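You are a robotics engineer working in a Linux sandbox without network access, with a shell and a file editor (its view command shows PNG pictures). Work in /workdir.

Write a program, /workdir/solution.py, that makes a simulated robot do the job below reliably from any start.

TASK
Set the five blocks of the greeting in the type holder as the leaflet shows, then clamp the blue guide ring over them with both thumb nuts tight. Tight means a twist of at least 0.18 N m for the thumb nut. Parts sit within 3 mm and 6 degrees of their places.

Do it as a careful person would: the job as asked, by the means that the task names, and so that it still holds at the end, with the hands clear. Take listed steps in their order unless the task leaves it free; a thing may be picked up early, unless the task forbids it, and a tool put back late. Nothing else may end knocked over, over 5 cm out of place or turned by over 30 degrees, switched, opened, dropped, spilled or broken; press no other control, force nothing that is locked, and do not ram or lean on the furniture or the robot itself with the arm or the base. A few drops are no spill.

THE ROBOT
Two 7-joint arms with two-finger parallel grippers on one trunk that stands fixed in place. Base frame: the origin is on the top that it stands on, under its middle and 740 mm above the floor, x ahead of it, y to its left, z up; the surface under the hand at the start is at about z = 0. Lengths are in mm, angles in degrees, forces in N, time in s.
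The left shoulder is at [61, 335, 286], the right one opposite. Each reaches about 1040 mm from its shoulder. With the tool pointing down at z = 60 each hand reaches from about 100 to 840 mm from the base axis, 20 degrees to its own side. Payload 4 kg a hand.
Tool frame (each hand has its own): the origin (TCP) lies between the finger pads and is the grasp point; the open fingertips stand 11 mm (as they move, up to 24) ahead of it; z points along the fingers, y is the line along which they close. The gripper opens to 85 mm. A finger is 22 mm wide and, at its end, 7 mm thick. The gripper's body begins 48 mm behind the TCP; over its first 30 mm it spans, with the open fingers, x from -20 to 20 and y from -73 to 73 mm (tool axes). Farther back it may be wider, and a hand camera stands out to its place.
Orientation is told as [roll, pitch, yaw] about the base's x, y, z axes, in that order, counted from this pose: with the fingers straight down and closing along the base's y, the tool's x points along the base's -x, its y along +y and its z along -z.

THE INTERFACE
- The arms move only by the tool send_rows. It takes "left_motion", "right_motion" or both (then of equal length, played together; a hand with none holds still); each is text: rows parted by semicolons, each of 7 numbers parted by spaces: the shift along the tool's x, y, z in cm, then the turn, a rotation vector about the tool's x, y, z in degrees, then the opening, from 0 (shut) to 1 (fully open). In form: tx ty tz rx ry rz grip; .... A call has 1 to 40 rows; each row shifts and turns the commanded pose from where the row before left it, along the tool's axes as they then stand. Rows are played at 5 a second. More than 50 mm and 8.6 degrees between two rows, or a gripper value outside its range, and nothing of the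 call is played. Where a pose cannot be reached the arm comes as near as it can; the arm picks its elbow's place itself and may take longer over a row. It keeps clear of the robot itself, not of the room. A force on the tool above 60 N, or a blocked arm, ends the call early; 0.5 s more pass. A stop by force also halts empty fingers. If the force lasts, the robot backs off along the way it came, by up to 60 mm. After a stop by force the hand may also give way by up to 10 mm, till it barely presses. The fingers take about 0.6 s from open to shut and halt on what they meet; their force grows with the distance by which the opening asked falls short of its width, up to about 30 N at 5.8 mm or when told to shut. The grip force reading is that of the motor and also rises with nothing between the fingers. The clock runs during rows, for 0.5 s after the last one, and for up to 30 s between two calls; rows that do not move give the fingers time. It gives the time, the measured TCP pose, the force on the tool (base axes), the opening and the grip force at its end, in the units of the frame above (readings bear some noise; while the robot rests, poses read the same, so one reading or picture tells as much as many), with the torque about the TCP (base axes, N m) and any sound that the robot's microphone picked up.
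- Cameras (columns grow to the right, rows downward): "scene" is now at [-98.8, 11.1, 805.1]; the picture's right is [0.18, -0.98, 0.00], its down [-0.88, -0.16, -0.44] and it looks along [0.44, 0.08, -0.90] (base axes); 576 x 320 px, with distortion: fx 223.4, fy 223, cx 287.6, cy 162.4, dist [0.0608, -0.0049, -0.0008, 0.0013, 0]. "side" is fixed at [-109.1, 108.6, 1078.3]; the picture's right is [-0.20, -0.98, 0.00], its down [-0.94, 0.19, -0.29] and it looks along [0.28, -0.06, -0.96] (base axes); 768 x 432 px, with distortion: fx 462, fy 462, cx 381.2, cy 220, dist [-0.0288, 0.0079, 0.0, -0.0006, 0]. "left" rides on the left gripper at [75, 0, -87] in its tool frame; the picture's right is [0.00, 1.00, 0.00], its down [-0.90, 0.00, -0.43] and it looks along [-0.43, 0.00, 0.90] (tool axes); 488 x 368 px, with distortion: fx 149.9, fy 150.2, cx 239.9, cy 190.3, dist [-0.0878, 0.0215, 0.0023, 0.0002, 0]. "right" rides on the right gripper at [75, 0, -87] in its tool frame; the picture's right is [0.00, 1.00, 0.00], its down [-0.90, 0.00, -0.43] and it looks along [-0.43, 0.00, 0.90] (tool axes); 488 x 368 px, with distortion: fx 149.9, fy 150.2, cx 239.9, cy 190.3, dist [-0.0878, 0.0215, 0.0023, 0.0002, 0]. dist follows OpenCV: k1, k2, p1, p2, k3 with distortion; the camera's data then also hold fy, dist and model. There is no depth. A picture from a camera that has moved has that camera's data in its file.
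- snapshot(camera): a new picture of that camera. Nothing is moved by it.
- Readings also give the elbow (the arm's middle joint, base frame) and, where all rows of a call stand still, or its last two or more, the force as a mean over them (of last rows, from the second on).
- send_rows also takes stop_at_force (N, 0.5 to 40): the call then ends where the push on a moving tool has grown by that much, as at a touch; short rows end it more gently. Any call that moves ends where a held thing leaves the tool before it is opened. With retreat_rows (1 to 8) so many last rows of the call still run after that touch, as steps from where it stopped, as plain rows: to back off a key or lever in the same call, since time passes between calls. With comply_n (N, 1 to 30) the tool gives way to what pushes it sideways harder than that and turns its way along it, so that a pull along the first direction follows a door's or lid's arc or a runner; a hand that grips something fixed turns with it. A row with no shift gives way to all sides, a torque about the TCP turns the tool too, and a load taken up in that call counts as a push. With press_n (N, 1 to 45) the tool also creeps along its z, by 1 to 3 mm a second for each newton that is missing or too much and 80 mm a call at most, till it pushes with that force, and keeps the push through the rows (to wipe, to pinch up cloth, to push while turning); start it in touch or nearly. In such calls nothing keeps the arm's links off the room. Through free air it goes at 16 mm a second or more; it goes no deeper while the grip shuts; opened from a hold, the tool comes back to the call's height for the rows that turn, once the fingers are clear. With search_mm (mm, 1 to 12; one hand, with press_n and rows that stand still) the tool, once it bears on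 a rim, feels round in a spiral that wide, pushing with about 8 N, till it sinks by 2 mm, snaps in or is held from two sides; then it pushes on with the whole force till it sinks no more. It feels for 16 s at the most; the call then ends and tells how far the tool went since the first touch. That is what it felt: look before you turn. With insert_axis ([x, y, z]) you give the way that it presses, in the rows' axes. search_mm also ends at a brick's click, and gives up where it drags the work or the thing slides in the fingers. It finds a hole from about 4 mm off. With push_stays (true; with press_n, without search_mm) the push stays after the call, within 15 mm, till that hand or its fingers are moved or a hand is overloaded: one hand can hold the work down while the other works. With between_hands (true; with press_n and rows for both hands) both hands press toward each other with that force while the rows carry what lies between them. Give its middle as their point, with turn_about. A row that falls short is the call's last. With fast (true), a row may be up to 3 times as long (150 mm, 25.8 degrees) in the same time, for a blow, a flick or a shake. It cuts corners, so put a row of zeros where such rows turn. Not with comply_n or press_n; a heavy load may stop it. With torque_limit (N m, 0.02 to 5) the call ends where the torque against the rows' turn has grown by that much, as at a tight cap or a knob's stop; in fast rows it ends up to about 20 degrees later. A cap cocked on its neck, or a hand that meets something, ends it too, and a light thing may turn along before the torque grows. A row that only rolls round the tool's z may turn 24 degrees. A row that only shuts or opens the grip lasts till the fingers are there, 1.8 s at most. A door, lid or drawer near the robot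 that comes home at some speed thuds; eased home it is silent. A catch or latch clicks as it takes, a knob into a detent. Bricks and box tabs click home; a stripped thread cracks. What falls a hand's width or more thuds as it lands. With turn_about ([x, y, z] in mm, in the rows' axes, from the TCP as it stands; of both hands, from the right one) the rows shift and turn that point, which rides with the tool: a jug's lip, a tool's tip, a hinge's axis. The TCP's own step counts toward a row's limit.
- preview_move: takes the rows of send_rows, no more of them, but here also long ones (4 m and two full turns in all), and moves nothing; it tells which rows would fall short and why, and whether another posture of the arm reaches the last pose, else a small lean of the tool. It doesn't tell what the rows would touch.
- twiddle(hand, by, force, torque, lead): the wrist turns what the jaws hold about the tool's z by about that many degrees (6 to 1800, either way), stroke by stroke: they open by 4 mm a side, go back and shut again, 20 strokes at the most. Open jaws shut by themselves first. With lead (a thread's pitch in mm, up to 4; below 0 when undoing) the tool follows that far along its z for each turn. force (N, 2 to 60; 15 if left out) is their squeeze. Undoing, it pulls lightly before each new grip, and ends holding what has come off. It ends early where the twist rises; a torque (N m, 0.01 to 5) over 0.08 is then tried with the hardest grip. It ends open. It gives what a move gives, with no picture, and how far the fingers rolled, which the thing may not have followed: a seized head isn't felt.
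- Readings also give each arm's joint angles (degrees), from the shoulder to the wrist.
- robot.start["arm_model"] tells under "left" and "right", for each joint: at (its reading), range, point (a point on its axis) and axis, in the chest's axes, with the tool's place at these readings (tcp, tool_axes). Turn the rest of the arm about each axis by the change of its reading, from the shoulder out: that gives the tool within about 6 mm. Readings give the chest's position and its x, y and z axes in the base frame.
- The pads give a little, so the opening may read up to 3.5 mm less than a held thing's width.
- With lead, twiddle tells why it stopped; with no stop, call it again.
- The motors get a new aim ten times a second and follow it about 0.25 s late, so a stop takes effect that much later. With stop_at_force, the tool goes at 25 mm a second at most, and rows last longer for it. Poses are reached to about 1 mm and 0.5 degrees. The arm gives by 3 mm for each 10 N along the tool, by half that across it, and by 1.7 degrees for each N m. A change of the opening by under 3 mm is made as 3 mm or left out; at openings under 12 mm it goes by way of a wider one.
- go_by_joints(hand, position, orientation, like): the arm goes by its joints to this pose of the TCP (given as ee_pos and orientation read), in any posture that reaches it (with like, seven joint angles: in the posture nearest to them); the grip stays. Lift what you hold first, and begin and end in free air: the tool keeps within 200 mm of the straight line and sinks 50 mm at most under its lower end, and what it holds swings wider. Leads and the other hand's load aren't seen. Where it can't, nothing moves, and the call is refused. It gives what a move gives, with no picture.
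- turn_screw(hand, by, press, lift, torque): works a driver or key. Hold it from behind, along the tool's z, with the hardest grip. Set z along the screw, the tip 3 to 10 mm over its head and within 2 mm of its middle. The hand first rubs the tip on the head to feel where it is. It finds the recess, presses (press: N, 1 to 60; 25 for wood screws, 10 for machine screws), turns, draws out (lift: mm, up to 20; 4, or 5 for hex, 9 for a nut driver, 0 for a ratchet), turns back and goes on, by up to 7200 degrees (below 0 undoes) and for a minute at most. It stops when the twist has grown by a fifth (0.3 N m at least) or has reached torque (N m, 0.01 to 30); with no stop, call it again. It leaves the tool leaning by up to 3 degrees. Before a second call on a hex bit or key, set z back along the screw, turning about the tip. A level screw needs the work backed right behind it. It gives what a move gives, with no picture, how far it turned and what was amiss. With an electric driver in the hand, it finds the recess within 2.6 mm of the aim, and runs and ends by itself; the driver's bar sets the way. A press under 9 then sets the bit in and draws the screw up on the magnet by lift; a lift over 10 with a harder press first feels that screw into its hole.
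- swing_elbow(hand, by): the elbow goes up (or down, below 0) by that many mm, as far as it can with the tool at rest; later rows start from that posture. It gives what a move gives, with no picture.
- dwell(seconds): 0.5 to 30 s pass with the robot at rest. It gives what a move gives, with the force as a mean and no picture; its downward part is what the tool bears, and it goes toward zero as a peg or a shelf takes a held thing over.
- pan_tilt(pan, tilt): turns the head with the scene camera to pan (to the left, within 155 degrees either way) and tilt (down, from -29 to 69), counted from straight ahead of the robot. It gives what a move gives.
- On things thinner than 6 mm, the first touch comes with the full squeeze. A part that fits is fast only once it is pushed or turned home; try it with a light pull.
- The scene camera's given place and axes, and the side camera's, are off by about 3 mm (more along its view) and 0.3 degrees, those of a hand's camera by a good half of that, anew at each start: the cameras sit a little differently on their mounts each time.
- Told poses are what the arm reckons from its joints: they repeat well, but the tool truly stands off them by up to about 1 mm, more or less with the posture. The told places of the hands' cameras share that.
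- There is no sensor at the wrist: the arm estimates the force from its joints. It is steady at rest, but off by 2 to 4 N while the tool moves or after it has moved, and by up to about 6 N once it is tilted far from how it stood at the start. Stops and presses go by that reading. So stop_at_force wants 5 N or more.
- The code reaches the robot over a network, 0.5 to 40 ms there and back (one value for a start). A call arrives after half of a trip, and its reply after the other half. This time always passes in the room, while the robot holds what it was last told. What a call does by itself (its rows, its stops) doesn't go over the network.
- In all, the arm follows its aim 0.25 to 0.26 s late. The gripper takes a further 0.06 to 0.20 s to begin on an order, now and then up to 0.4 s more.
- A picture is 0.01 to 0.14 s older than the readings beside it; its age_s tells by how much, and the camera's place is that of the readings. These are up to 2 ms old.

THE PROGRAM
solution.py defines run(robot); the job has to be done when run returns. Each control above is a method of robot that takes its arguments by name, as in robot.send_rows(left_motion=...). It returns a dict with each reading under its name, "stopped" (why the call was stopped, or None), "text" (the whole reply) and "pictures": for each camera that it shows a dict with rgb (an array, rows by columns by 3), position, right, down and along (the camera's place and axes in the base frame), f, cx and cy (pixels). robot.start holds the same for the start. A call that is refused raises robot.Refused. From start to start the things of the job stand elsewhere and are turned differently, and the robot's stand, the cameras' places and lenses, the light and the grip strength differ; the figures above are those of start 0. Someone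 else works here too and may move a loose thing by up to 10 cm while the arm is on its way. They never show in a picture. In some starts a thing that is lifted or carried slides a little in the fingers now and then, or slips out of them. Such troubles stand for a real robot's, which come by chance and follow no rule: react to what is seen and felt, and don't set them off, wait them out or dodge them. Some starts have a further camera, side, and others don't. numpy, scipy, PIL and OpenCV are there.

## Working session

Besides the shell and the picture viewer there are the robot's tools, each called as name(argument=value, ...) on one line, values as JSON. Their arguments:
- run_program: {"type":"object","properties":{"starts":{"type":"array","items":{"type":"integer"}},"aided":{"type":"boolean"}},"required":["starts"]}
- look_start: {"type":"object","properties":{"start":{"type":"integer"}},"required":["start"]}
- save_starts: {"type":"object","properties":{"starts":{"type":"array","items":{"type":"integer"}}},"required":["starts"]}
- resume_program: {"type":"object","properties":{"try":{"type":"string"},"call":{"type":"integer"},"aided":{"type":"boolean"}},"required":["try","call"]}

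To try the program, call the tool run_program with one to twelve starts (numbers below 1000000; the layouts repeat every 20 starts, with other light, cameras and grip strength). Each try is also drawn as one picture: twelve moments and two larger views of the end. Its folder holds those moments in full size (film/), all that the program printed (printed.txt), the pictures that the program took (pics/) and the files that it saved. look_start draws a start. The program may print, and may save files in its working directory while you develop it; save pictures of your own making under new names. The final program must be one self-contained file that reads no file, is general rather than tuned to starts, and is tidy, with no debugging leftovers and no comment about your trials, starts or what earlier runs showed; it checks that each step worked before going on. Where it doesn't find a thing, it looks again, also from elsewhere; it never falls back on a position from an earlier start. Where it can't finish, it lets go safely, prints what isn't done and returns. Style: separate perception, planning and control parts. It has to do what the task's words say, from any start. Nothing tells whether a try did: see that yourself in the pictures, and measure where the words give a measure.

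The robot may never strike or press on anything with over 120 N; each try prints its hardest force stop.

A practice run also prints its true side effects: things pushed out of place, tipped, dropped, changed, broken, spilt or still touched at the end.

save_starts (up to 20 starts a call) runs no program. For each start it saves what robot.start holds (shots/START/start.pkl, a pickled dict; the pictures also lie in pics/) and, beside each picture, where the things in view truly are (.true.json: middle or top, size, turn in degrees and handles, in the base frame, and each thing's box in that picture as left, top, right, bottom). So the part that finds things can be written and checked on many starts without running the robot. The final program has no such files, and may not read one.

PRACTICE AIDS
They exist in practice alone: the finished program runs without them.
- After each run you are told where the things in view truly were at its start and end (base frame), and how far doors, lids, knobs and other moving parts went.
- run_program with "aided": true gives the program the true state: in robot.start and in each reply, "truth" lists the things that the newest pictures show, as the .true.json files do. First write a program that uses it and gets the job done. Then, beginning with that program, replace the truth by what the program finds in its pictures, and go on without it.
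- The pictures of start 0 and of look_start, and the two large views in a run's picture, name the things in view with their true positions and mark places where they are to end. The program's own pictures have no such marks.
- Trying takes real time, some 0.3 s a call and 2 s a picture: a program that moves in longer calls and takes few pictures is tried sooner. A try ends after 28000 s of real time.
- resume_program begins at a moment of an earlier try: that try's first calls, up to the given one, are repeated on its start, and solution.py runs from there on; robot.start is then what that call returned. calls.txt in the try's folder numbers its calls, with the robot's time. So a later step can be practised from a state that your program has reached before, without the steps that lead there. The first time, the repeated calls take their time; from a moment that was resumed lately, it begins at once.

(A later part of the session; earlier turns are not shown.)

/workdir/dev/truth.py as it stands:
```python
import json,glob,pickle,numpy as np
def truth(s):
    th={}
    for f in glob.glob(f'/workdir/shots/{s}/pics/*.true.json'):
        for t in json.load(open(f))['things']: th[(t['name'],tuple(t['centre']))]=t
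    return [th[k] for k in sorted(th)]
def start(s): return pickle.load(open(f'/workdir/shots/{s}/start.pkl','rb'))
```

```bash
cd /workdir && cat src/m_arm.py src/n_cell.py
```

```text
# ======================================================================================
# Control: one arm
# ======================================================================================

TOUCH_FORCE = 5.0
ASKED_TWIST, TIGHT_TWIST = 0.3, 0.21        # N m
MAX_ROWS = 40


class Setback(Exception):
    """A step has not worked; it can be begun again."""


class GiveUp(Exception):
    """The job cannot be finished."""


@dataclass
class Load:
    kind: str
    grasp: Grasp
    hold: Pose              # the thing in the tool's frame
    astray: bool


class Arm:
    """Moves one hand, and keeps track of the pose that it is told (aim) and the one that it has (pose)."""

    def __init__(self, robot, side):
        self.robot, self.side = robot, side
        self.read(robot.start)
        self.aim = self.pose
        self.asked_opening = FULL_OPENING
        self.camera_to_tool = View(robot.start["pictures"][side]).told.inverse() @ self.pose
        self.mount = None
        self.load = None
        self.parked = False

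    def read(self, reply):
        def reading(name):
            return np.array(reply[f"{self.side}_{name}"], float)

        self.pose = Pose(reading("ee_pos"), Rotation.from_euler("xyz", reading("orientation"), degrees=True).as_matrix() @ TOOL_DOWN)
        self.opening = float(reading("grip_width"))
        self.elbow, self.last_joint = reading("elbow"), reading("joint angles")[6]
        self.stopped = reply["stopped"] or ""
        self.reply = reply  #dbg

    @property
    def wrist(self):
        """The wrist's turn, counted on from the real angle of the last joint."""
        joint = self.last_joint * (1 if self.side == "right" else -1)
        return joint + wrap(polar(self.side, self.aim)[3] - joint)

    @property
    def load_points(self):
        return self.load.hold(outline_points(self.load.kind)) if self.load else None

    def solids(self):
        wrist = self.pose((0, 0, -WRIST_TO_TCP))
        return [Solid.rod((*ARM_AXIS[self.side], SHOULDER_Z), self.elbow, 60), Solid.rod(self.elbow, wrist, 55),
                Solid.rod(wrist, self.pose((0, 0, 25)), 85)]

    def snapshot(self):
        view = View(self.robot.snapshot(camera=self.side)["pictures"][self.side], opening=self.opening)
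        view.tool = view.told @ self.camera_to_tool
        return view if self.mount is None else view.remount(self.mount)

    def motion(self, poses):
        steps = (a.inverse() @ b for a, b in zip([self.aim, *poses], poses))
        rows = (" ".join(f"{v:.4f}" for v in (*step.p / 10, *turn_vector(step.R), self.asked_opening / FULL_OPENING)) for step in steps)
        return {self.side + "_motion": ";".join(rows)}

    def can_follow(self, poses):
        stride = -(-len(poses) // MAX_ROWS)
        try:
            text = self.robot.preview_move(**self.motion(poses[::-stride][::-1]))["text"]
        except self.robot.Refused:
            return False
        if "fall short" in text: note("preview", text[:300])  #dbg
        return "fall short" not in text

    def follow(self, poses, **options):
        """Go through the poses, one row each. Tells whether the last was reached without a touch."""
        self.parked = False
        for first in range(0, len(poses), MAX_ROWS):
            part, begin = poses[first:first + MAX_ROWS], self.aim
            self.read(self.robot.send_rows(**self.motion(part), **options))
            self.aim = part[-1]
            if self.stopped:
                self.take_stop(begin)
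                return False
            miss = self.aim.step_to(self.pose)
            if np.linalg.norm(miss[:3]) > 12 or np.linalg.norm(miss[3:]) > 5:
                self.aim = self.pose
                raise Setback("the arm fell short")
        return True

    def take_stop(self, begin):
        """Find the aim after a stop. Anything but a touch that was asked for is a setback."""
        way = self.aim.p - begin.p
        if "row's line" in self.stopped and np.linalg.norm(way) > 0.01:
            self.aim = self.aim.shifted(way * (way @ (self.pose.p - self.aim.p)) / (way @ way))
            return
        self.aim = self.pose
        raise Setback(self.stopped)

    def steps(self, start, goal, step, angle=6.0):
        way = start.step_to(goal)
        count = max(1, int(np.ceil(max(np.linalg.norm(way[:3]) / step, np.linalg.norm(way[3:]) / angle))))
        return [start.nudged(way * (i + 1) / count) for i in range(count)]

    def through(self, *goals, step=12.0, angle=6.0):
        """Straight from goal to goal."""
        poses = [pose for a, b in zip([self.aim, *goals], goals) for pose in self.steps(a, b, step, angle)]
        self.follow(poses + poses[-1:])

    def lower(self, by, slow=8.0, force=TOUCH_FORCE, step=1.5, way=UP):
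        """Straight down, the last part slowly, till something is felt. Tells whether it was.
        The force reading is coarse, so only a stop that comes again at the same height counts."""
        goal, last = self.aim.shifted(-way * by), np.inf
        while self.aim.p[2] > goal.p[2] + 0.3:
            brake = goal.shifted(way * min(slow, self.aim.p[2] - goal.p[2]))
            poses = self.steps(self.aim, brake, 5.0) + self.steps(brake, goal, step)
            if self.follow(poses, stop_at_force=force):
                return False
            if last - self.pose.p[2] < 0.8:
                return True
            last = self.pose.p[2]
        return True

    def settle(self, goal, tolerance=0.4, tries=3):
        """Come down onto a pose from just above it, and again till the reading agrees with it."""
        self.through(goal.shifted(UP * 4), goal)
        for _ in range(tries - 1):
            miss = self.pose.step_to(goal)
            if np.hypot(*miss[:2]) < tolerance and abs(miss[5]) < 0.7 * tolerance:
                break
            aim = self.aim.nudged(0.7 * miss)
            self.through(aim.shifted(UP * 4), aim)
        note("settle", self.pose.step_to(goal).round(2))  #dbg

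    def grip(self, opening):
        self.asked_opening = float(np.clip(opening, 0, FULL_OPENING))
        self.follow([self.aim] * 2)

    def travel(self, goal, obstacles):
        """Go to a pose on a way that is clear of the obstacles. Tells whether there was one."""
        for _ in range(2):
            self.trust_reading()
            ways = routes(self.side, self.aim, self.wrist, goal, self.opening, obstacles, self.load_points)
            poses = next(filter(self.can_follow, itertools.islice(ways, 5)), None)
            if poses is None:
                note("no way to", ps(goal))  #dbg
                return False
            self.follow(poses + poses[-1:])
            if np.linalg.norm(self.pose.p - goal.p) < 2.5:
                break
        self.raise_elbow()
        return True

    def trust_reading(self):
        """In free air the hand is where it is told to be; what stops have left uncertain ends here."""
        miss = self.aim.step_to(self.pose)
        if np.linalg.norm(miss[:3]) > 1.6 or np.linalg.norm(miss[3:]) > 0.8:
            self.aim = self.pose

    def twiddle(self, by):
        """Turn what is between the fingers along its thread. Gives the twist that stopped that, or zero."""
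        self.read(self.robot.twiddle(hand=self.side, by=by, lead=THREAD_PITCH * float(np.sign(by)), torque=ASKED_TWIST))
        self.aim, self.asked_opening = self.pose, self.opening
        note("twiddle", self.pose.p, self.opening, self.reply["t"], [line for line in self.reply["text"].split("\n") if "rolled" in line or "strokes" in line])  #dbg
        slipped = re.search(r"about ([\d.]+) N m", self.stopped)
        return ASKED_TWIST if "torque asked for" in self.stopped else float(slipped[1]) if slipped else 0.0

    def raise_elbow(self):
        upright = posture(self.side, [self.pose])[1][0]
        if np.linalg.norm(upright - self.elbow) > 110 and upright[2] - self.elbow[2] > 12:
            self.read(self.robot.swing_elbow(hand=self.side, by=float(upright[2] - self.elbow[2])))
            note("elbow", upright.round(), self.elbow)  #dbg
            self.trust_reading()


# ======================================================================================
# Control: both arms and the cameras
# ======================================================================================

def hover(arm, tool, opening):
    """The pose above this one at which the hand and its load pass over everything."""
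    return raised(tool, opening, SAFE_HEIGHT, arm.load_points, UP if arm.load else way_out(tool))


class Cell:
    """Lets one arm work while the other is out of the way, and keeps the picture of the world fresh."""

    def __init__(self, robot):
        self.robot = robot
        self.arms = {side: Arm(robot, side) for side in ARM_AXIS}
        self.fixed_cameras = [name for name in robot.start["pictures"] if name not in ARM_AXIS]
        self.head = robot.start["head pan, tilt"]
        self.world = None
        self.last_side = None

    def fixed_views(self):
        return [View(self.robot.snapshot(camera=name)["pictures"][name]) for name in self.fixed_cameras]

    def head_views(self):
        """Pictures of the scene camera with the head turned to both sides."""
        for pan in (self.head[0] + 30, self.head[0] - 30):
            self.robot.pan_tilt(pan=float(pan), tilt=60.0)
            yield View(self.robot.snapshot(camera="scene")["pictures"]["scene"])
        self.robot.pan_tilt(pan=float(self.head[0]), tilt=float(min(self.head[1], 68.9)))

    def find_room(self):
        views = [View(picture) for picture in self.robot.start["pictures"].values()]
        leaflet = find_leaflet(views) or find_leaflet(views + list(self.head_views()))
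        if leaflet is None:
            raise GiveUp("the leaflet is not to be seen")
        self.world = World(leaflet)
        for view in views:
            self.world.observe_table(view)

    def obstacles(self, arm):
        return solids(self.world) + self.arms[other(arm.side)].solids()

    def travel(self, arm, goals):
        """Go to the first of the poses that there is a way to."""
        return any(arm.travel(goal, self.obstacles(arm)) for goal in itertools.islice(goals, 6))

    def park(self, arm):
        if not arm.parked:
            arm.parked = self.travel(arm, parking_poses(arm.side, arm.aim, arm.wrist, self.world))

    def park_both(self):
        for side in sorted(ARM_AXIS, key=lambda side: side != self.last_side):
            self.park(self.arms[side])

    def use(self, side):
        self.park(self.arms[other(side)])
        self.last_side = side
        return self.arms[side]

    def look(self, arm):
        view = arm.snapshot()
        log_view(view)  #dbg
        if arm.load:
            view.hide([(view.tool @ arm.load.hold)(points) for points in hulls(arm.load.kind)])
        self.world.observe(view, arm.load and arm.load.kind)
        return view

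    def overview(self, wide=False):
        self.park_both()
        for view in self.fixed_views() + (list(self.head_views()) if wide else []):
            self.world.observe(view)

    def inspect(self, point, side=None, wrist=None, aside=30.0):
        """Take a close picture of a point. Gives the view, or None."""
        def unhandiness(name):
            distance = apart(point, ARM_AXIS[name])
            return not 170 < distance < 760, self.arms[name].mount is None, name != self.last_side, abs(distance - 450)

        for name in [side] if side else sorted(ARM_AXIS, key=unhandiness):
            arm = self.arms[name]
            poses = list(itertools.islice(viewpoints(name, arm.aim, arm.wrist, point, self.world, wrist, aside), 0, 40, 7))
            if not poses:
                continue
            if arm.load:
                poses = [hover(arm, pose, arm.opening) for pose in poses]
            elif arm.asked_opening < FULL_OPENING:
                arm.grip(FULL_OPENING)
            if self.travel(self.use(name), poses):
                return self.look(arm)
        return None

    def views_round(self, point, side=None, wrist=None):
        """Close pictures of a point: a steep one, and then one from each of three sides."""
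        steep = self.inspect(point, side, wrist)
        if steep:
            yield steep
            arm = self.arms[self.last_side]
            wrists = (110, 0, -110) if arm.wrist > 0 else (-110, 0, 110)
            yield from filter(None, (self.inspect(point, arm.side, turned, 85.0) for turned in wrists))

    def examine(self, point, views):
        views = list(views)
        if len(views) > 1:
            self.world.sort_out(views, point)

    def follow_hints(self, visits):
        """Look closely at the things that have only been seen from afar, the likeliest first. Yields after each."""
        world = self.world

        def hints():
            return [t for t in world.things if t.view is None and t.kind != "rest" and not t.placed]

        def dullness(hint):
            here = self.arms[self.last_side].pose.p if self.last_side else world.leaflet.p
            interest = min(hint.sureness, 1.5) + 2.5 * hint.astray + {"holder": 5.0, "ring": 1.5}.get(hint.kind, 0.0)
            return hint.visits + apart(hint.pose.p, here) / 500 + apart(hint.pose.p, world.leaflet.p) // 600 - interest

        for _ in range(30):
            hint = min((t for t in hints() if t.visits < visits), key=dullness, default=None)
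            if hint is None:
                return
            note("hint", hint.kind, hint.pose.p.round(), hint.visits, round(hint.sureness, 2), hint.astray)  #dbg
            point = hint.pose.p
            views = self.views_round(point, wrist=(None, 100, -100, 0)[hint.visits % 4])
            hint.visits += 1
            steep = next(views, None)
            if steep and hint in hints() and hint.kind != "holder" and (world.fallen or hint.visits > 2):
                self.examine(point, [steep, *views])
            yield

    def ways_to_look(self):
        """Looks from ever more places. Yields after each."""
        yield from self.follow_hints(1 if self.world.fallen else 2)
        self.overview()
        yield from self.follow_hints(3)
        if self.world.holder:
            self.examine(self.world.holder.pose.p, self.views_round(self.world.holder.pose.p))
            yield
        self.world.forget(self.world.fallen)
        self.overview(wide=True)
        yield from self.follow_hints(4)
        for depth, sign in ((90, 1), (260, -1), (430, 1)):
            for along in np.linspace(-380, 380, 5) * sign:
                point = self.world.leaflet((along, -depth, 0))
                if self.world.on_table(point, 0.0) and self.inspect(point):
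                    yield
                    yield from self.follow_hints(3)

    def search(self):
        """Look till the holder and all the parts are accounted for."""
        world = self.world
        if world.missing and all(world.missing for _ in self.ways_to_look()):
            raise GiveUp(f"not found: {', '.join(world.missing)}")
        world.forget([t for t in world.things if t.kind in PARTS and not t.placed and t.view is None])

    def calibrate(self, arm):
        """Learn how the camera sits on the hand from three views of the holder."""
        wrists = (100, 0, -100) if arm.wrist > 0 else (-100, 0, 100)
        views = list(filter(None, (self.inspect(self.world.holder.pose.p, arm.side, wrist) for wrist in wrists)))
        if len(views) > 1:
            mount, fit = fit_mount(views, holder_shape, level_at(self.world.holder.pose, 0.0))
            note("mount", mount, ps(fit.pose), round(fit.share, 2), fit.count)  #dbg
            if fit.share > 0.65 and np.abs(mount[:3]).max() < 7:
                arm.mount = mount
                self.world.move_holder(fit.pose, views[-1])
                return
        raise Setback("the holder could not be measured")
```

```bash
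cd /workdir && cat src/o_skills.py; cat dev/t20.py; cat dev/dbg.py; cat dev/sum.sh
```

```text
# ======================================================================================
# Control: taking things and setting them down
# ======================================================================================

RING_IN_HAND = np.array([3.0, 3.0, 3.0, 3.0, 3.0, 3.0])


def lift_clear(arm):
    rise = hover(arm, arm.aim, arm.opening).p - arm.aim.p
    if rise[2] > 0.5:
        slow = arm.aim.shifted(rise * min(10.0 / rise[2], 1.0))
        arm.follow(arm.steps(arm.aim, slow, 4.0) + arm.steps(slow, arm.aim.shifted(rise), 12.0))


def measure_load(arm, view, limit):
    """Where a picture shows the held thing in the hand; None unless that is within a limit of where it should be."""
    kind, expected = arm.load.kind, view.tool @ arm.load.hold
    if kind == "ring":
        pose = fit_ring([view.blinded(0)], expected, RING_IN_HAND)
    else:
        likeness, shift = find_mark(view, kind, expected, 8.0)
        note("likeness", round(likeness, 2))  #dbg
        pose = expected @ Pose(shift) if likeness > 0.5 else None
    note("in hand", kind, pose and arm.load.hold.step_to(view.tool.inverse() @ pose).round(2))  #dbg
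    if pose is None or np.linalg.norm(expected.step_to(pose) / [1, 1, 1, 2, 2, 2]) > limit:
        return None
    return view.tool.inverse() @ pose


def check_hold(arm, view):
    """Gives the load's pose in the hand. One that has slid has to be set down and taken anew."""
    hold = measure_load(arm, view, 2.2 if arm.load.kind == "ring" else 1.2)
    if hold is None:
        raise Setback(f"the {arm.load.kind} has slid in the fingers")
    return hold


def check_grip(arm):
    if arm.opening < arm.load.grasp.width - 3.0:
        raise Setback(f"the {arm.load.kind} has left the fingers")


def take(arm, thing, grasp):
    """From above a thing, go down and grip it."""
    tool = thing.pose @ grasp.tool
    way = way_out(tool)
    arm.through(hover(arm, tool, grasp.opening))
    if arm.lower(arm.aim.p[2] - tool.p[2], 12.0 * thing.astray, way=way) and arm.pose.p[2] > tool.p[2] + 1.5:
        raise Setback(f"the fingers met something over the {thing.kind}")
    if abs(arm.pose.p[2] - tool.p[2]) > 0.6:
        arm.through(arm.aim.shifted(way * 4), arm.aim.shifted(way * 0.7 * (tool.p[2] - arm.pose.p[2])))
    arm.grip(0.0)
    note("grip", thing.kind, arm.opening, tool.step_to(arm.pose).round(1))  #dbg
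    if not -2.5 < arm.opening - grasp.width < 1.2:
        arm.grip(grasp.opening)
        raise Setback(f"the grip on the {thing.kind} is not as wide as it should be")
    hold = grasp.tool.inverse()
    hold.p[::2] = arm.pose.inverse()(thing.pose.p)[::2]
    arm.load = Load(thing.kind, grasp, hold, thing.astray)


def release(arm):
    """Open the fingers and go up. Gives the pose in which the thing was let go."""
    pose = arm.pose @ arm.load.hold
    arm.grip(arm.load.grasp.release)
    arm.load = None
    lift_clear(arm)
    return pose


def set_down(cell, arm, planned=()):
    """Put the held thing on the table, in the first pose, planned or near by, that can be reached and is seen to be free."""
    load, world = arm.load, cell.world
    near = planned[0].p if planned else arm.pose.p
    for target in itertools.islice(itertools.chain(planned, drop_off(arm.side, load.kind, load.grasp, near, world)), 24):
        tool = target @ load.hold.inverse()

        def has_room():
            return is_free(world, load.kind, target, solids(world), 4.0) and can_set_down(arm.side, target, load.grasp, solids(world))

        if has_room() and cell.travel(arm, [hover(arm, tool, arm.opening)]) and cell.look(arm) and has_room():
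            arm.lower(arm.aim.p[2] - tool.p[2] + 3.0, 14.0)
            note("set down", load.kind, (arm.pose.p[2] - tool.p[2]).round(1))  #dbg
            pose = release(arm)
            world.things.append(Thing(load.kind, pose if load.astray else level_at(pose, target.p[2]), astray=load.astray))
            return
    raise Setback(f"no place to set the {load.kind} down")


def slide_holder(cell, arm, move):
    take(arm, move.thing, move.grasp)
    arm.through(move.target @ move.grasp.tool, step=4.0, angle=1.5)
    lag = arm.aim.step_to(arm.pose)
    arm.through(arm.aim.nudged(lag * [1, 1, 0, 0, 0, 1]))
    cell.world.move_holder(level_at(release(arm), 0.0), None)


# ======================================================================================
# Control: putting things into their seats
# ======================================================================================

PUSH = 1.3                  # how far the hand is sent past a wall, to bring a block against it
PECKS = [radius * heading(angle) for radius, angles in ((0.0, [0]), (0.6, (0, 180, 90, 270)), (1.2, range(45, 405, 45)), (1.8, range(0, 360, 40)))
         for angle in angles]


def bring_to_holder(cell, arm, seat):
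    """Carry the load over its seat, and measure it and the holder in one picture. The seat is in the holder's frame."""
    world, load = cell.world, arm.load
    for _ in range(3):
        before = world.holder.pose
        tool = before @ seat @ load.hold.inverse()
        ahead = tool.R[:, 0] * [-1, -1, 0]
        if not cell.travel(arm, (hover(arm, tool, arm.opening).shifted(ahead * by) for by in (35.0, 15.0, 0.0))):
            raise Setback("no way to the holder")
        view = cell.look(arm)
        check_grip(arm)
        load.hold = check_hold(arm, view)
        if world.holder.view is not view:
            cell.inspect(world.holder.pose.p, arm.side)
        if world.holder.view is None:
            break
        if apart(before.p, world.holder.pose.p) < 8 and abs(wrap(before.yaw - world.holder.pose.yaw)) < 5:
            if can_seat(arm.side, load.kind, world.holder.pose @ seat, load.grasp, round_holder(world)):
                return
            break
    raise Setback("the holder is not where it can be filled")


def line_up(arm, tool, tolerance):
    """Bring the hand exactly to a pose just above the holder, and see that its load has stayed put."""
    arm.settle(tool, tolerance)
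    view = arm.snapshot()
    log_view(view)  #dbg
    check_hold(arm, view)


class Slot:
    """Tool poses that put the held block at a shift from its slot, with its foot at a height."""

    def __init__(self, arm, holder):
        self.arm, self.hold = arm, arm.load.hold
        self.origin = holder @ Pose((*SLOTS[arm.load.kind], BLOCK_HEIGHT / 2))

    def block(self, x, y, height):
        return self.origin @ Pose((x, y, height))

    def __call__(self, x, y, height):
        return self.block(x, y, height) @ self.hold.inverse()

    @property
    def place(self):
        """The held block's shift, and the height of its foot."""
        return self.origin.inverse()((self.arm.pose @ self.hold).p)

    def shift(self, x, y, z=0.0):
        return self.arm.aim.shifted(self.origin.R @ [x, y, z])

    def lower_to(self, height, slow=8.0, step=1.5):
        self.arm.lower(self.place[2] - height, slow, step=step)
        note("height", self.place.round(1))  #dbg
        return self.place[2]


def seat_outer_block(arm, slot, alone):
    """A block of the top or bottom row goes in with room to spare, and is then pushed into its corner.
    The second of a row comes ever nearer to its neighbour, till it gets past the pocket's rim."""
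    out_x, out_y = np.sign(SLOTS[arm.load.kind])
    x, y = out_x * (-2.0 if alone else 1.5), -2.0 * out_y
    arm.through(slot(x, y, SAFE_HEIGHT))
    line_up(arm, slot(x, y, POCKET_FLOOR + BLOCK_HEIGHT + 3), 0.8)
    if not alone:
        if slot.lower_to(PLATE_TOP + 5, 0.0) > PLATE_TOP + 8:
            raise Setback("a block caught on its neighbour")
        for nearer in (0.2, -0.35, -0.9, -1.45):
            arm.settle(slot(out_x * nearer, y, PLATE_TOP + 2.5), 0.3)
            if slot.lower_to(PLATE_TOP - 4, step=0.7) < PLATE_TOP - 2.5:
                break
        else:
            raise Setback("a block finds no room beside its neighbour")
    if slot.lower_to(POCKET_FLOOR - 2.5, 6.0) > POCKET_FLOOR + 3.5:
        raise Setback("a block caught on the pocket's rim")
    push = POCKET_PLAY + PUSH
    arm.through(slot.shift(0, 0, 1.0), slot.shift((out_x * push - x) * alone, out_y * push - y, 1.0), step=1.0)
    note("pushed", slot.place.round(1), arm.reply[arm.side + "_wrist_force"])  #dbg
    release(arm)


def seat_last_block(cell, arm, slot):
    """The middle row fills the gap: it is worked in edge first, and let go when it is in the pocket."""
    tops, spare = POCKET_FLOOR + BLOCK_HEIGHT, 3.0
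    sign = wedge_sides(arm.side, slot.block(0, 0, POCKET_FLOOR), arm.load.grasp, round_holder(cell.world))[0]

    def tilted(y, height, share=1.0):
        return wedged(slot.block(0, sign * y, height), sign, share) @ slot.hold.inverse()

    arm.through(slot(0, 0, SAFE_HEIGHT), tilted(POCKET_PLAY - spare, tops + 12), angle=4.0)
    line_up(arm, tilted(POCKET_PLAY - spare, tops + 3), 0.6)
    start = arm.pose.p[2]
    felt = arm.lower(8.5)
    depth = start - arm.pose.p[2] - 3
    note("wedge", felt, round(depth, 1))  #dbg
    if depth < 0.5:
        raise Setback("the last block finds no gap")
    offset = tilted(POCKET_PLAY - spare, tops - depth).step_to(arm.aim)
    height = tops - depth + (0.8 if felt else 3.0)
    arm.through(*(tilted(y, height).nudged(offset) for y in (POCKET_PLAY - spare, POCKET_PLAY + 1.0)), step=1.0)
    arm.follow([tilted(POCKET_PLAY + 1.0, height, share).nudged(offset) for share in np.linspace(0.9, 0, 10)])
    note("upright", slot.place.round(1), arm.reply[arm.side + "_wrist_force"])  #dbg
    if slot.lower_to(tops - 7) > tops - 5:
        raise Setback("the last block caught on its neighbours")
    above = slot.shift(0, -sign * (POCKET_PLAY + 1.0), PLATE_TOP + 1.5 - slot.place[2])
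    for x in (0.0, 0.6, -0.6, 1.2, -1.2, 0.3, -0.3, 1.8, -1.8):
        start = above.shifted(slot.origin.R[:, 0] * x)
        arm.through(start.shifted(UP * 4), start, step=3.0)
        if slot.lower_to(PLATE_TOP - 2.2) < PLATE_TOP - 1.3:
            release(arm)
            return
    raise Setback("the last block caught on the pocket's rim")


def feel_top(arm, point):
    """Press with shut fingers on a face that should be at this point. Gives how much higher it is."""
    yaw = arm.aim.yaw_and_lean()[0]
    arm.grip(0.0)
    start = max(point[2] + 13, SAFE_HEIGHT - 12)
    arm.through(Pose.tool((*point[:2], start + finger_reach(0.0)), yaw))
    arm.lower(start - point[2] + 2.5, 15.0, 8.0)
    excess = arm.pose.p[2] - finger_reach(0.0) - point[2]
    note("pressed", round(excess, 1))  #dbg
    lift_clear(arm)
    return excess


def peck(arm, tool, above, depth, needed):
    """Come down over a seat at one small shift after another, till the load goes on by `needed`. Tells whether it did."""
    arm.through(hover(arm, tool, arm.opening))
    line_up(arm, tool.shifted(UP * above), 0.35)
    centre = arm.aim
    for count, shift in enumerate(PECKS):
        if count:
            start = centre.shifted(tool.R @ shift * [1, 1, 0])
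            arm.through(arm.aim.shifted(UP * (centre.p[2] + 3 - arm.aim.p[2])), start.shifted(UP * 3), start, step=4.0)
        arm.lower(depth, depth)
        note("peck", shift[:2].round(1), tool.step_to(arm.pose).round(1))  #dbg
        if centre.p[2] - arm.pose.p[2] > needed:
            return True
    return False


def seat_ring(arm, target):
    tool = target @ arm.load.hold.inverse()
    above = STUD_TOP - COLLAR_TOP + 2.5
    if not peck(arm, tool, above, above + 2.0, 8.0):
        raise Setback("the ring does not go onto the studs")
    for shift in PECKS[1:10]:
        if arm.pose.p[2] - tool.p[2] < 2.2:
            release(arm)
            return
        arm.through(tool.shifted(UP * 7 + tool.R @ shift * [1, 1, 0]), step=3.0)
        arm.lower(9.0)
        note("wiggle", shift[:2].round(1), tool.step_to(arm.pose).round(1))  #dbg
    raise Setback("the ring does not go down over the blocks")


def screw_on(arm, target):
    """Put the nut on its stud, and turn it down till the twist has twice shown that it is tight."""
    load, tool = arm.load, target @ arm.load.hold.inverse()
    above = STUD_TOP - COLLAR_TOP - RING_THICK + 2.5
    if not peck(arm, tool, above, above, 7.0):
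        raise Setback("the nut does not go onto its stud")
    arm.load, tight = None, []
    while sum(tight) < 2 and len(tight) < 10 and arm.pose.p[2] > tool.p[2] - 2.0:
        tight.append(arm.twiddle(120 if tight and tight[-1] else 1800) >= TIGHT_TWIST)
    if any(tight) and arm.pose.p[2] < tool.p[2] + 3.5:
        arm.grip(2 * NUT_RADIUS + 13)
        lift_clear(arm)
        return
    for _ in range(6):
        arm.twiddle(-1800)
        if arm.opening < load.grasp.width + 1.2:
            arm.load, arm.asked_opening = load, 0.0
            raise Setback("the nut does not come tight")
    raise GiveUp("a nut neither comes tight nor off again")


from t7 import *
rng=np.random.default_rng(int(sys.argv[1])); QUIET.append(1)
for trial in range(int(sys.argv[2])):
    s=int(rng.integers(20)); w=true_world(s)
    _,main,k=min((burden(side,w.holder.pose@Pose.level((0,0,0),k),w),side,k) for side in ARM_AXIS for k in (0,))
    n=int(rng.integers(8)); kind=PARTS[n]
    for q in PARTS[:n]:
        t=w.one(q); t.placed=True; t.pose=w.holder.pose@(SEATS[q] if q!='nut' else Pose((60,0,38.5)))
    th=w.one(kind); known=[t for t in w.things if t is not th]
    for _ in range(100):
        c=(w.holder.pose.p if rng.random()<0.6 else th.pose.p)+np.r_[rng.normal(size=2)*[35,35],0]
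        R=turn(UP*rng.uniform(0,360))@turn(np.r_[rng.normal(size=2)*(12 if rng.random()<0.35 else 0),0])@(np.eye(3) if kind=='ring' else turn([(0,0,0),(180,0,0),(90,0,0),(-90,0,0),(0,90,0)][rng.integers(5)]))
        rel=Relief(c,known); P=Pose(c*[1,1,0],R); P=P.shifted(-UP*(rel.gap(P(np.vstack([skin(kind)[0]]+hulls(kind)[:1 if kind!='ring' else 0]))).min()))
        pts=P(skin(kind)[0]); touch=pts[rel.gap(pts)<2.6][:,:2]
        try: stable=(ConvexHull(touch).equations@[*P.p[:2],1]).max()<2
        except Exception: stable=False
        if stable and min(x.distance(pts).min() for x in room_solids(w.leaflet))>-5: break
    th.pose=P; th.astray=True; t0=time.time()
    out='%2d %-6s z%4.1f tilt %3.0f at holder %s:'%(s,kind,P.p[2],P.tilt,w.holder.pose.inverse()(P.p)[:2].round())
    for i in range(5):
        m=clearing_move(main,th,w)
        if m is None: out+=' NONE'; break
        a,b=(np.linalg.norm((X@m.grasp.tool).yaw_and_lean()[1]) for X in (th.pose,m.target))
        out+=' [%s w%d gap%d %d>%d left%d e%.1f d%d]'%(m.side[0],m.grasp.width,(m.grasp.opening-m.grasp.width)/2,a,b,m.grasp.turns_left,m.grasp.effort%4,apart(th.pose.p,m.target.p))
        th.pose=m.target
        if not m.grasp.turns_left: break
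    print(out,'t%.1f'%(time.time()-t0),flush=True)


import pickle, time
np.set_printoptions(suppress=True, linewidth=200, precision=2)
QUIET = []
LOG = {'n': 0, 'calls': 0, 'truth': None, 't0': time.time(), 'robot': None}
def note(*a):
    if not QUIET: print('   [%d]' % LOG['calls'], *a)
def show(a, tag=''):
    r = a.reply; e = a.aim.step_to(a.pose)
    print('%-8s' % tag, a.pose.p.round(1), 'err', e.round(1), 'F', r[a.side+'_wrist_force'], 'w', a.opening, 'q', r[a.side+'_joint angles'], (a.stopped or '')[:90], r['t'])
def packed(v):
    d = dict(v.__dict__); d['rgb'] = d['rgb'].astype(np.float16); d.pop('masks', None)
    for k in ('told', 'camera', 'tool'):
        if d[k] is not None: d[k] = (d[k].p, d[k].R)
    return d
def keep(v, name):
    pickle.dump(packed(v), open(name+'.pkl', 'wb')); return v
def load(name):
    d = pickle.load(open(name, 'rb')); v = View.__new__(View); d['rgb'] = balanced(d['rgb'].astype(np.float32))
    for k in ('told', 'camera', 'tool'):
        if d[k] is not None: d[k] = Pose(*d[k])
    d.setdefault('blind', np.zeros(d['rgb'].shape[:2], np.uint8))
    v.__dict__.update(d); return v
def log_view(v):
    v.truth = LOG['truth']
    keep(v, 'v%03d' % LOG['calls']); note('view', v.tool.p.round() if v.tool else '')
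def true(r, name):
    t = [t for t in r['truth'] if t['name'].startswith({'a': 'shortest', 'nut': 'thumb', 'ring': 'guide', 'holder': 'type h', 'rest': 'ring rest'}.get(name, name))]
    return [Pose.level(x['centre'], x['yaw']) for x in t]
def ps(P): return '%s yaw %.2f tilt %.2f' % (P.p.round(2), P.yaw, P.tilt)
def report(world):
    note('leaflet', ps(world.leaflet))
    for t in world.things: note('thing', t.kind, ps(t.pose), t.view is not None, round(t.sureness, 2))
def flat(o):
    if isinstance(o, Pose): return ('Pose', o.p, o.R)
    if isinstance(o, View): return ('View',)
    if isinstance(o, (Thing, World, Arm, Load, Grasp, Cell, Job)): return ('obj', type(o).__name__, {k: flat(v) for k, v in o.__dict__.items() if k not in ('robot', 'reply', 'troubles')})
    if isinstance(o, list): return [flat(v) for v in o]
    if isinstance(o, dict): return {k: flat(v) for k, v in o.items()}
    return o
def unflat(o, robot):
    if isinstance(o, tuple) and o and isinstance(o[0], str):
        if o[0] == 'Pose': return Pose(*o[1:])
        if o[0] == 'View': return View.__new__(View)
        if o[0] == 'obj':
            x = globals()[o[1]].__new__(globals()[o[1]]); x.__dict__.update({k: unflat(v, robot) for k, v in o[2].items()})
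            if o[1] in ('Arm', 'Cell'): x.robot = robot
            if o[1] == 'Job': x.troubles = (Setback, robot.Refused)
            return x
    if isinstance(o, list): return [unflat(v, robot) for v in o]
    if isinstance(o, dict): return {k: unflat(v, robot) for k, v in o.items()}
    return o
def checkpoint(job):
    pickle.dump(flat(job), open('cp%03d.pkl' % LOG['calls'], 'wb')); print('== checkpoint', LOG['calls'], job.to_do[:1], 'real %.0f' % (time.time()-LOG['t0']))
class Counted:
    def __init__(self, robot): self.robot = robot; self.start = robot.start; self.Refused = robot.Refused
    def __getattr__(self, name):
        f = getattr(self.robot, name)
        def call(**k):
            LOG['calls'] += 1
            r = f(**k)
            if r.get('stopped') and "row's line" not in r['stopped']: note('STOP', r['stopped'][:200])
            if name == 'snapshot' and r.get('truth'): LOG['truth'] = r['truth']
            for line in r.get('text', '').split('\n'):
                if any(w in line.lower() for w in ('sound', 'heard', 'thud', 'crack', 'click')): note('SOUND', line[:200])
            for key in r:
                if 'sound' in key or 'hear' in key or 'micro' in key: note('SOUND', key, r[key])
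            return r
        return call
plain_run = run
def run(robot):
    plain_run(Counted(robot))
def peek(arm, tag=''):
    v = arm.snapshot(); log_view(v); note('peek', tag, arm.opening, arm.reply[arm.side + '_wrist_force'])
#!/bin/bash
for d in runs/$1*; do echo "=== $d"; grep -E "checkpoint|Trying|STOP|SOUND|move |peck|wiggle|pressed|no way|mount|wedge|preview|height|pushed|TORQUE|one:|stray" $d/printed.txt | cut -c1-${2:-130} ; done
```

```bash
cd /workdir && cat dev/t7.py; (python3 dev/t20.py 1 30 > /tmp/a.txt 2>&1 &) ; python3 dev/t20.py 2 30 > /tmp/b.txt 2>&1; sleep 20; cat /tmp/a.txt /tmp/b.txt | cut -c1-260
```

```text
from sol import *
from truth import truth, start
import time,sys
def true_world(s):
    T=truth(s); g=lambda n:[Pose.level(t['centre'],t['yaw']) for t in T if n in t['name']]
    w=World(g('leaflet')[0]@Pose([0,-96.5,-133]))
    S=start(s)
    for c,p in S['pictures'].items():
        w.table |= ndimage.binary_opening(View(p).mask_at("table", table_map(20.0)) > 0.9, np.ones((3, 3)))
    w.table = ndimage.binary_closing(w.table, np.ones((5,5)))
    def add(k,p,z): p.p[2]=z; w.things.append(Thing(k,p))
    add('holder',g('holder')[0],0); add('ring',g('guide')[0],18); add('rest',g('rest')[0],0)
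    for k in SLOTS: add(k,g({'a':'shortest'}.get(k,k))[0],11.5)
    for p in g('nut'): add('nut',Pose(p.p),7.5)
    return w
if __name__=='__main__':
  for s in map(int,sys.argv[1:]) if sys.argv[1:] else range(20):
    w=true_world(s); t=time.time()
    opts=sorted((burden(side,w.holder.pose@Pose.level((0,0,0),k),w),side,k) for side in ARM_AXIS for k in (0,180))
    _,main,k=opts[0]; w.holder.pose=w.holder.pose@Pose.level((0,0,0),k)
    out='%2d %s %s t%.1f'%(s,main,[(round(b,1),sd[0]) for b,sd,_ in opts],time.time()-t)
    if not is_workable(main,w.holder.pose,w):
        t=time.time(); m=holder_slide(main,main,w) or holder_slide(other(main),main,w)
        if m: out+=' SLIDE %s %s t%.1f'%(m.side[0],w.holder.pose.step_to(m.target)[[0,1,5]].round(),time.time()-t); w.holder.pose=m.target
        else: out+=' NO SLIDE'; print(out); continue
    for kind in (*SLOTS,'ring','nut','nut'):
        th=w.one(kind); t=time.time(); out+=' | '+kind
        for i in range(3):
            m=next_move(main,th,w)
            if m is None: out+=' NONE'; break
            lean=np.linalg.norm(m.grasp.tool.yaw_and_lean()[1])
            if not m.final: out+=' R(%s,%d,w%d)'%(m.side[0],lean,m.grasp.width)
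            elif lean>1: out+=' lean%d'%lean
            th.pose=m.target
            if m.final: break
        th.placed=True
        if time.time()-t>1: out+=' t%.1f'%(time.time()-t)
    print(out,flush=True)
 9 lovely z 7.0 tilt  90 at holder [86. 69.]: [r w54 gap6 30>59 left0 e2.4 d113] t2.9
10 a      z13.2 tilt   9 at holder [-49. 152.]: [l w18 gap6 9>0 left0 e1.1 d27] t0.2
 7 day    z 7.0 tilt  90 at holder [-321.  -39.]: [l w31 gap6 0>0 left1 e0.8 d7] [l w31 gap6 30>59 left0 e2.4 d0] t0.6
 1 have   z14.2 tilt 169 at holder [-152.   45.]: [l w36 gap6 39>59 left1 e2.1 d112] [l w36 gap6 30>59 left0 e2.3 d0] t0.5
17 ring   z18.0 tilt   0 at holder [ -78. -250.]: [l w11 gap5 36>36 left0 e2.6 d150] t0.2
17 day    z19.0 tilt  75 at holder [ -3. 277.]: [l w14 gap6 45>30 left0 e1.8 d2] t0.2
 3 heart  z11.5 tilt  90 at holder [ -54. -157.]: [r w14 gap6 44>45 left0 e2.1 d71] t1.1
 5 nut    z43.0 tilt 104 at holder [ 5. 16.]: [l w25 gap5 13>0 left1 e1.8 d90] [l w25 gap5 59>29 left0 e2.3 d0] t0.5
16 nut    z 7.5 tilt   0 at holder [-77. 109.]: [l w25 gap5 15>15 left0 e1.6 d73] t0.8
 0 ring   z18.0 tilt   0 at holder [267. -46.]: [r w11 gap5 12>12 left0 e0.8 d154] t0.1
13 nut    z41.9 tilt  90 at holder [3. 4.]: [r w25 gap5 30>59 left0 e2.2 d119] t0.1
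19 nut    z 7.5 tilt 180 at holder [ -43. -286.]: [r w25 gap5 0>0 left2 e1.7 d43] [r w25 gap5 59>30 left1 e3.4 d0] [r w25 gap5 59>29 left0 e2.3 d0] t1.7
 7 heart  z13.5 tilt  19 at holder [-220.   60.]: [l w14 gap6 18>0 left0 e1.2 d5] t0.2
 8 day    z26.5 tilt 180 at holder [ 39. -41.]: [r w31 gap6 59>30 left1 e1.9 d73] [r w31 gap6 45>44 left0 e2.3 d0] t1.0
 5 nut    z 7.5 tilt 180 at holder [-250.  127.]: [l w25 gap5 59>29 left1 e3.5 d153] [l w25 gap5 45>44 left0 e2.4 d0] t0.8
10 lovely z14.2 tilt  10 at holder [ 91. 190.]: [l w54 gap6 9>0 left0 e1.1 d11] t0.2
 0 day    z26.5 tilt   0 at holder [43. 10.]: [r w31 gap6 0>0 left0 e1.0 d94] t0.2
13 nut    z13.8 tilt  98 at holder [120. -36.]: [r w25 gap5 8>0 left1 e1.7 d20] [r w25 gap5 0>0 left1 e1.6 d0] [r w25 gap5 0>0 left1 e1.6 d0] [r w25 gap5 0>0 left1 e1.6 d0] [r w25 gap5 0>0 left1 e1.6 d0] t30.0
 5 nut    z 7.5 tilt 180 at holder [ 31. -59.]: [l w25 gap5 0>0 left2 e1.7 d46] [l w25 gap5 60>30 left1 e3.3 d0] [l w25 gap5 44>45 left0 e2.3 d0] t3.5
 3 have   z40.5 tilt   0 at holder [-22.  16.]: [r w14 gap6 0>0 left0 e0.9 d90] t0.2
 6 ring   z18.0 tilt   0 at holder [138. 151.]: [l w11 gap5 0>0 left0 e0.0 d257] t0.0
 0 ring   z18.0 tilt   0 at holder [235. -46.]: [r w11 gap5 11>12 left0 e1.2 d183] t0.1
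 7 day    z31.3 tilt  92 at holder [38. 37.]: [l w14 gap6 32>59 left0 e2.2 d55] t0.2
11 heart  z 7.0 tilt  90 at holder [139.  85.]: [l w23 gap6 30>59 left0 e2.3 d11] t0.2
 4 a      z 7.0 tilt  90 at holder [-162.  130.]: [l w18 gap6 0>0 left1 e0.8 d26] [l w18 gap6 30>59 left0 e2.3 d0] t0.7
17 a      z26.5 tilt 180 at holder [ 40. -29.]: [l w14 gap6 30>60 left1 e1.9 d71] [l w14 gap6 30>59 left0 e2.1 d0] t0.6
12 day    z16.7 tilt  90 at holder [-248.  -12.]: [l w14 gap6 46>45 left0 e2.0 d11] t0.5
13 a      z 9.0 tilt  90 at holder [  51. -219.]: [r w14 gap6 45>45 left0 e2.1 d5] t0.7
 4 heart  z26.5 tilt 180 at holder [40. -8.]: [l w23 gap6 14>14 left2 e2.1 d95] [l w23 gap6 45>45 left1 e2.0 d0] [l w23 gap6 30>59 left0 e2.3 d0] t1.1
18 ring   z15.4 tilt   8 at holder [-154.  170.]: [l w11 gap5 14>12 left0 e1.2 d165] t0.1
16 heart  z10.3 tilt 104 at holder [ 4. 87.]: [l w23 gap6 36>29 left1 e1.6 d157] [l w23 gap6 30>59 left0 e2.3 d0] t0.5
 5 have   z18.0 tilt  90 at holder [  35. -186.]: [l w14 gap6 45>45 left0 e2.0 d40] t1.4
 6 nut    z12.9 tilt  90 at holder [-43. 131.]: [l w25 gap5 44>45 left0 e2.3 d8] t0.6
17 day    z 8.0 tilt  88 at holder [ 76. 232.]: [l w31 gap6 27>59 left0 e2.1 d10] t0.2
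17 nut    z 7.5 tilt   0 at holder [-49. -88.]: [l w25 gap5 0>0 left0 e1.3 d17] t0.8
11 nut    z 7.5 tilt   0 at holder [ 25. 272.]: [l w25 gap5 29>29 left0 e1.9 d189] t0.7
12 a      z22.0 tilt  90 at holder [34.  2.]: [l w18 gap6 30>59 left0 e2.3 d102] t0.3
19 heart  z11.5 tilt 180 at holder [ -45. -155.]: [r w23 gap6 44>45 left1 e1.9 d11] [r w23 gap6 30>59 left0 e2.3 d0] t1.0
 9 day    z 7.0 tilt  90 at holder [-69. 108.]: [r w31 gap6 0>0 left1 e0.8 d129] [r w31 gap6 30>59 left0 e2.3 d20] t0.6
 5 lovely z43.0 tilt  10 at holder [-12.  12.]: [l w54 gap6 9>0 left0 e1.2 d115] t0.2
18 day    z 7.0 tilt  90 at holder [ 168. -142.]: [l w31 gap6 45>44 left0 e2.4 d47] t0.3
19 nut    z13.2 tilt  92 at holder [-119. -294.]: [r w25 gap5 32>59 left0 e2.3 d16] t0.1
 9 lovely z11.5 tilt   0 at holder [102.  71.]: [r w14 gap6 0>0 left0 e1.0 d110] t0.2
17 nut    z14.3 tilt 105 at holder [ -16. -173.]: [l w25 gap5 44>59 left0 e2.6 d9] t0.4
 6 heart  z11.5 tilt   0 at holder [-257. -179.]: [l w23 gap6 15>15 left0 e1.3 d74] t0.2
 5 nut    z44.0 tilt  91 at holder [-41.   6.]: [l w25 gap5 60>30 left0 e2.3 d101] t0.2
17 a      z11.5 tilt 180 at holder [236. 111.]: [l w14 gap6 60>30 left1 e1.9 d8] [l w14 gap6 29>60 left0 e2.2 d0] t1.2
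 0 a      z 8.7 tilt  96 at holder [ 24. -73.]: [r w18 gap3 36>59 left0 e3.6 d27] t0.2
16 day    z 7.0 tilt  90 at holder [-279.  132.]: [l w23 gap6 0>0 left1 e0.7 d21] [l w23 gap6 0>0 left1 e0.7 d0] [l w23 gap6 0>0 left1 e0.7 d0] [l w23 gap6 0>0 left1 e0.7 d0] [l w23 gap6 0>0 left1 e0.7 d0] t31.4
 9 heart  z11.5 tilt  90 at holder [-25. 190.]: [r w23 gap6 14>14 left1 e1.4 d178] [r w14 gap6 30>59 left0 e2.1 d20] t0.5
 8 have   z19.7 tilt  99 at holder [172. -47.]: [r w14 gap6 8>0 left1 e1.4 d34] [r w14 gap6 30>59 left0 e1.9 d0] t0.9
12 day    z11.5 tilt   0 at holder [ 17. -67.]: [l w31 gap6 0>0 left0 e1.0 d92] t0.2
11 day    z 7.0 tilt  90 at holder [117. -73.]: [l w31 gap6 45>44 left0 e2.3 d12] t0.3
15 have   z11.5 tilt   0 at holder [ -5. -77.]: [l w14 gap6 14>14 left0 e1.3 d164] t0.3
14 a      z22.0 tilt  90 at holder [ 26. -36.]: [r w18 gap6 30>59 left0 e2.3 d62] t0.3
 9 have   z11.5 tilt 180 at holder [ -4. -72.]: [r w36 gap6 60>30 left1 e1.8 d39] [r w36 gap6 44>45 left0 e2.5 d0] t2.3
 4 nut    z13.3 tilt  87 at holder [  0. 163.]: [l w25 gap5 18>14 left1 e2.0 d138] [l w25 gap5 60>29 left0 e2.3 d20] t0.7
18 day    z44.5 tilt  90 at holder [-4. 10.]: [l w14 gap6 59>30 left0 e2.1 d97] t0.5
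 5 lovely z11.5 tilt   0 at holder [69. 89.]: [l w14 gap6 0>0 left0 e0.9 d34] t0.2
19 ring   z18.0 tilt   0 at holder [-199. -223.]: [r w11 gap5 12>12 left0 e0.8 d156] t0.1
```

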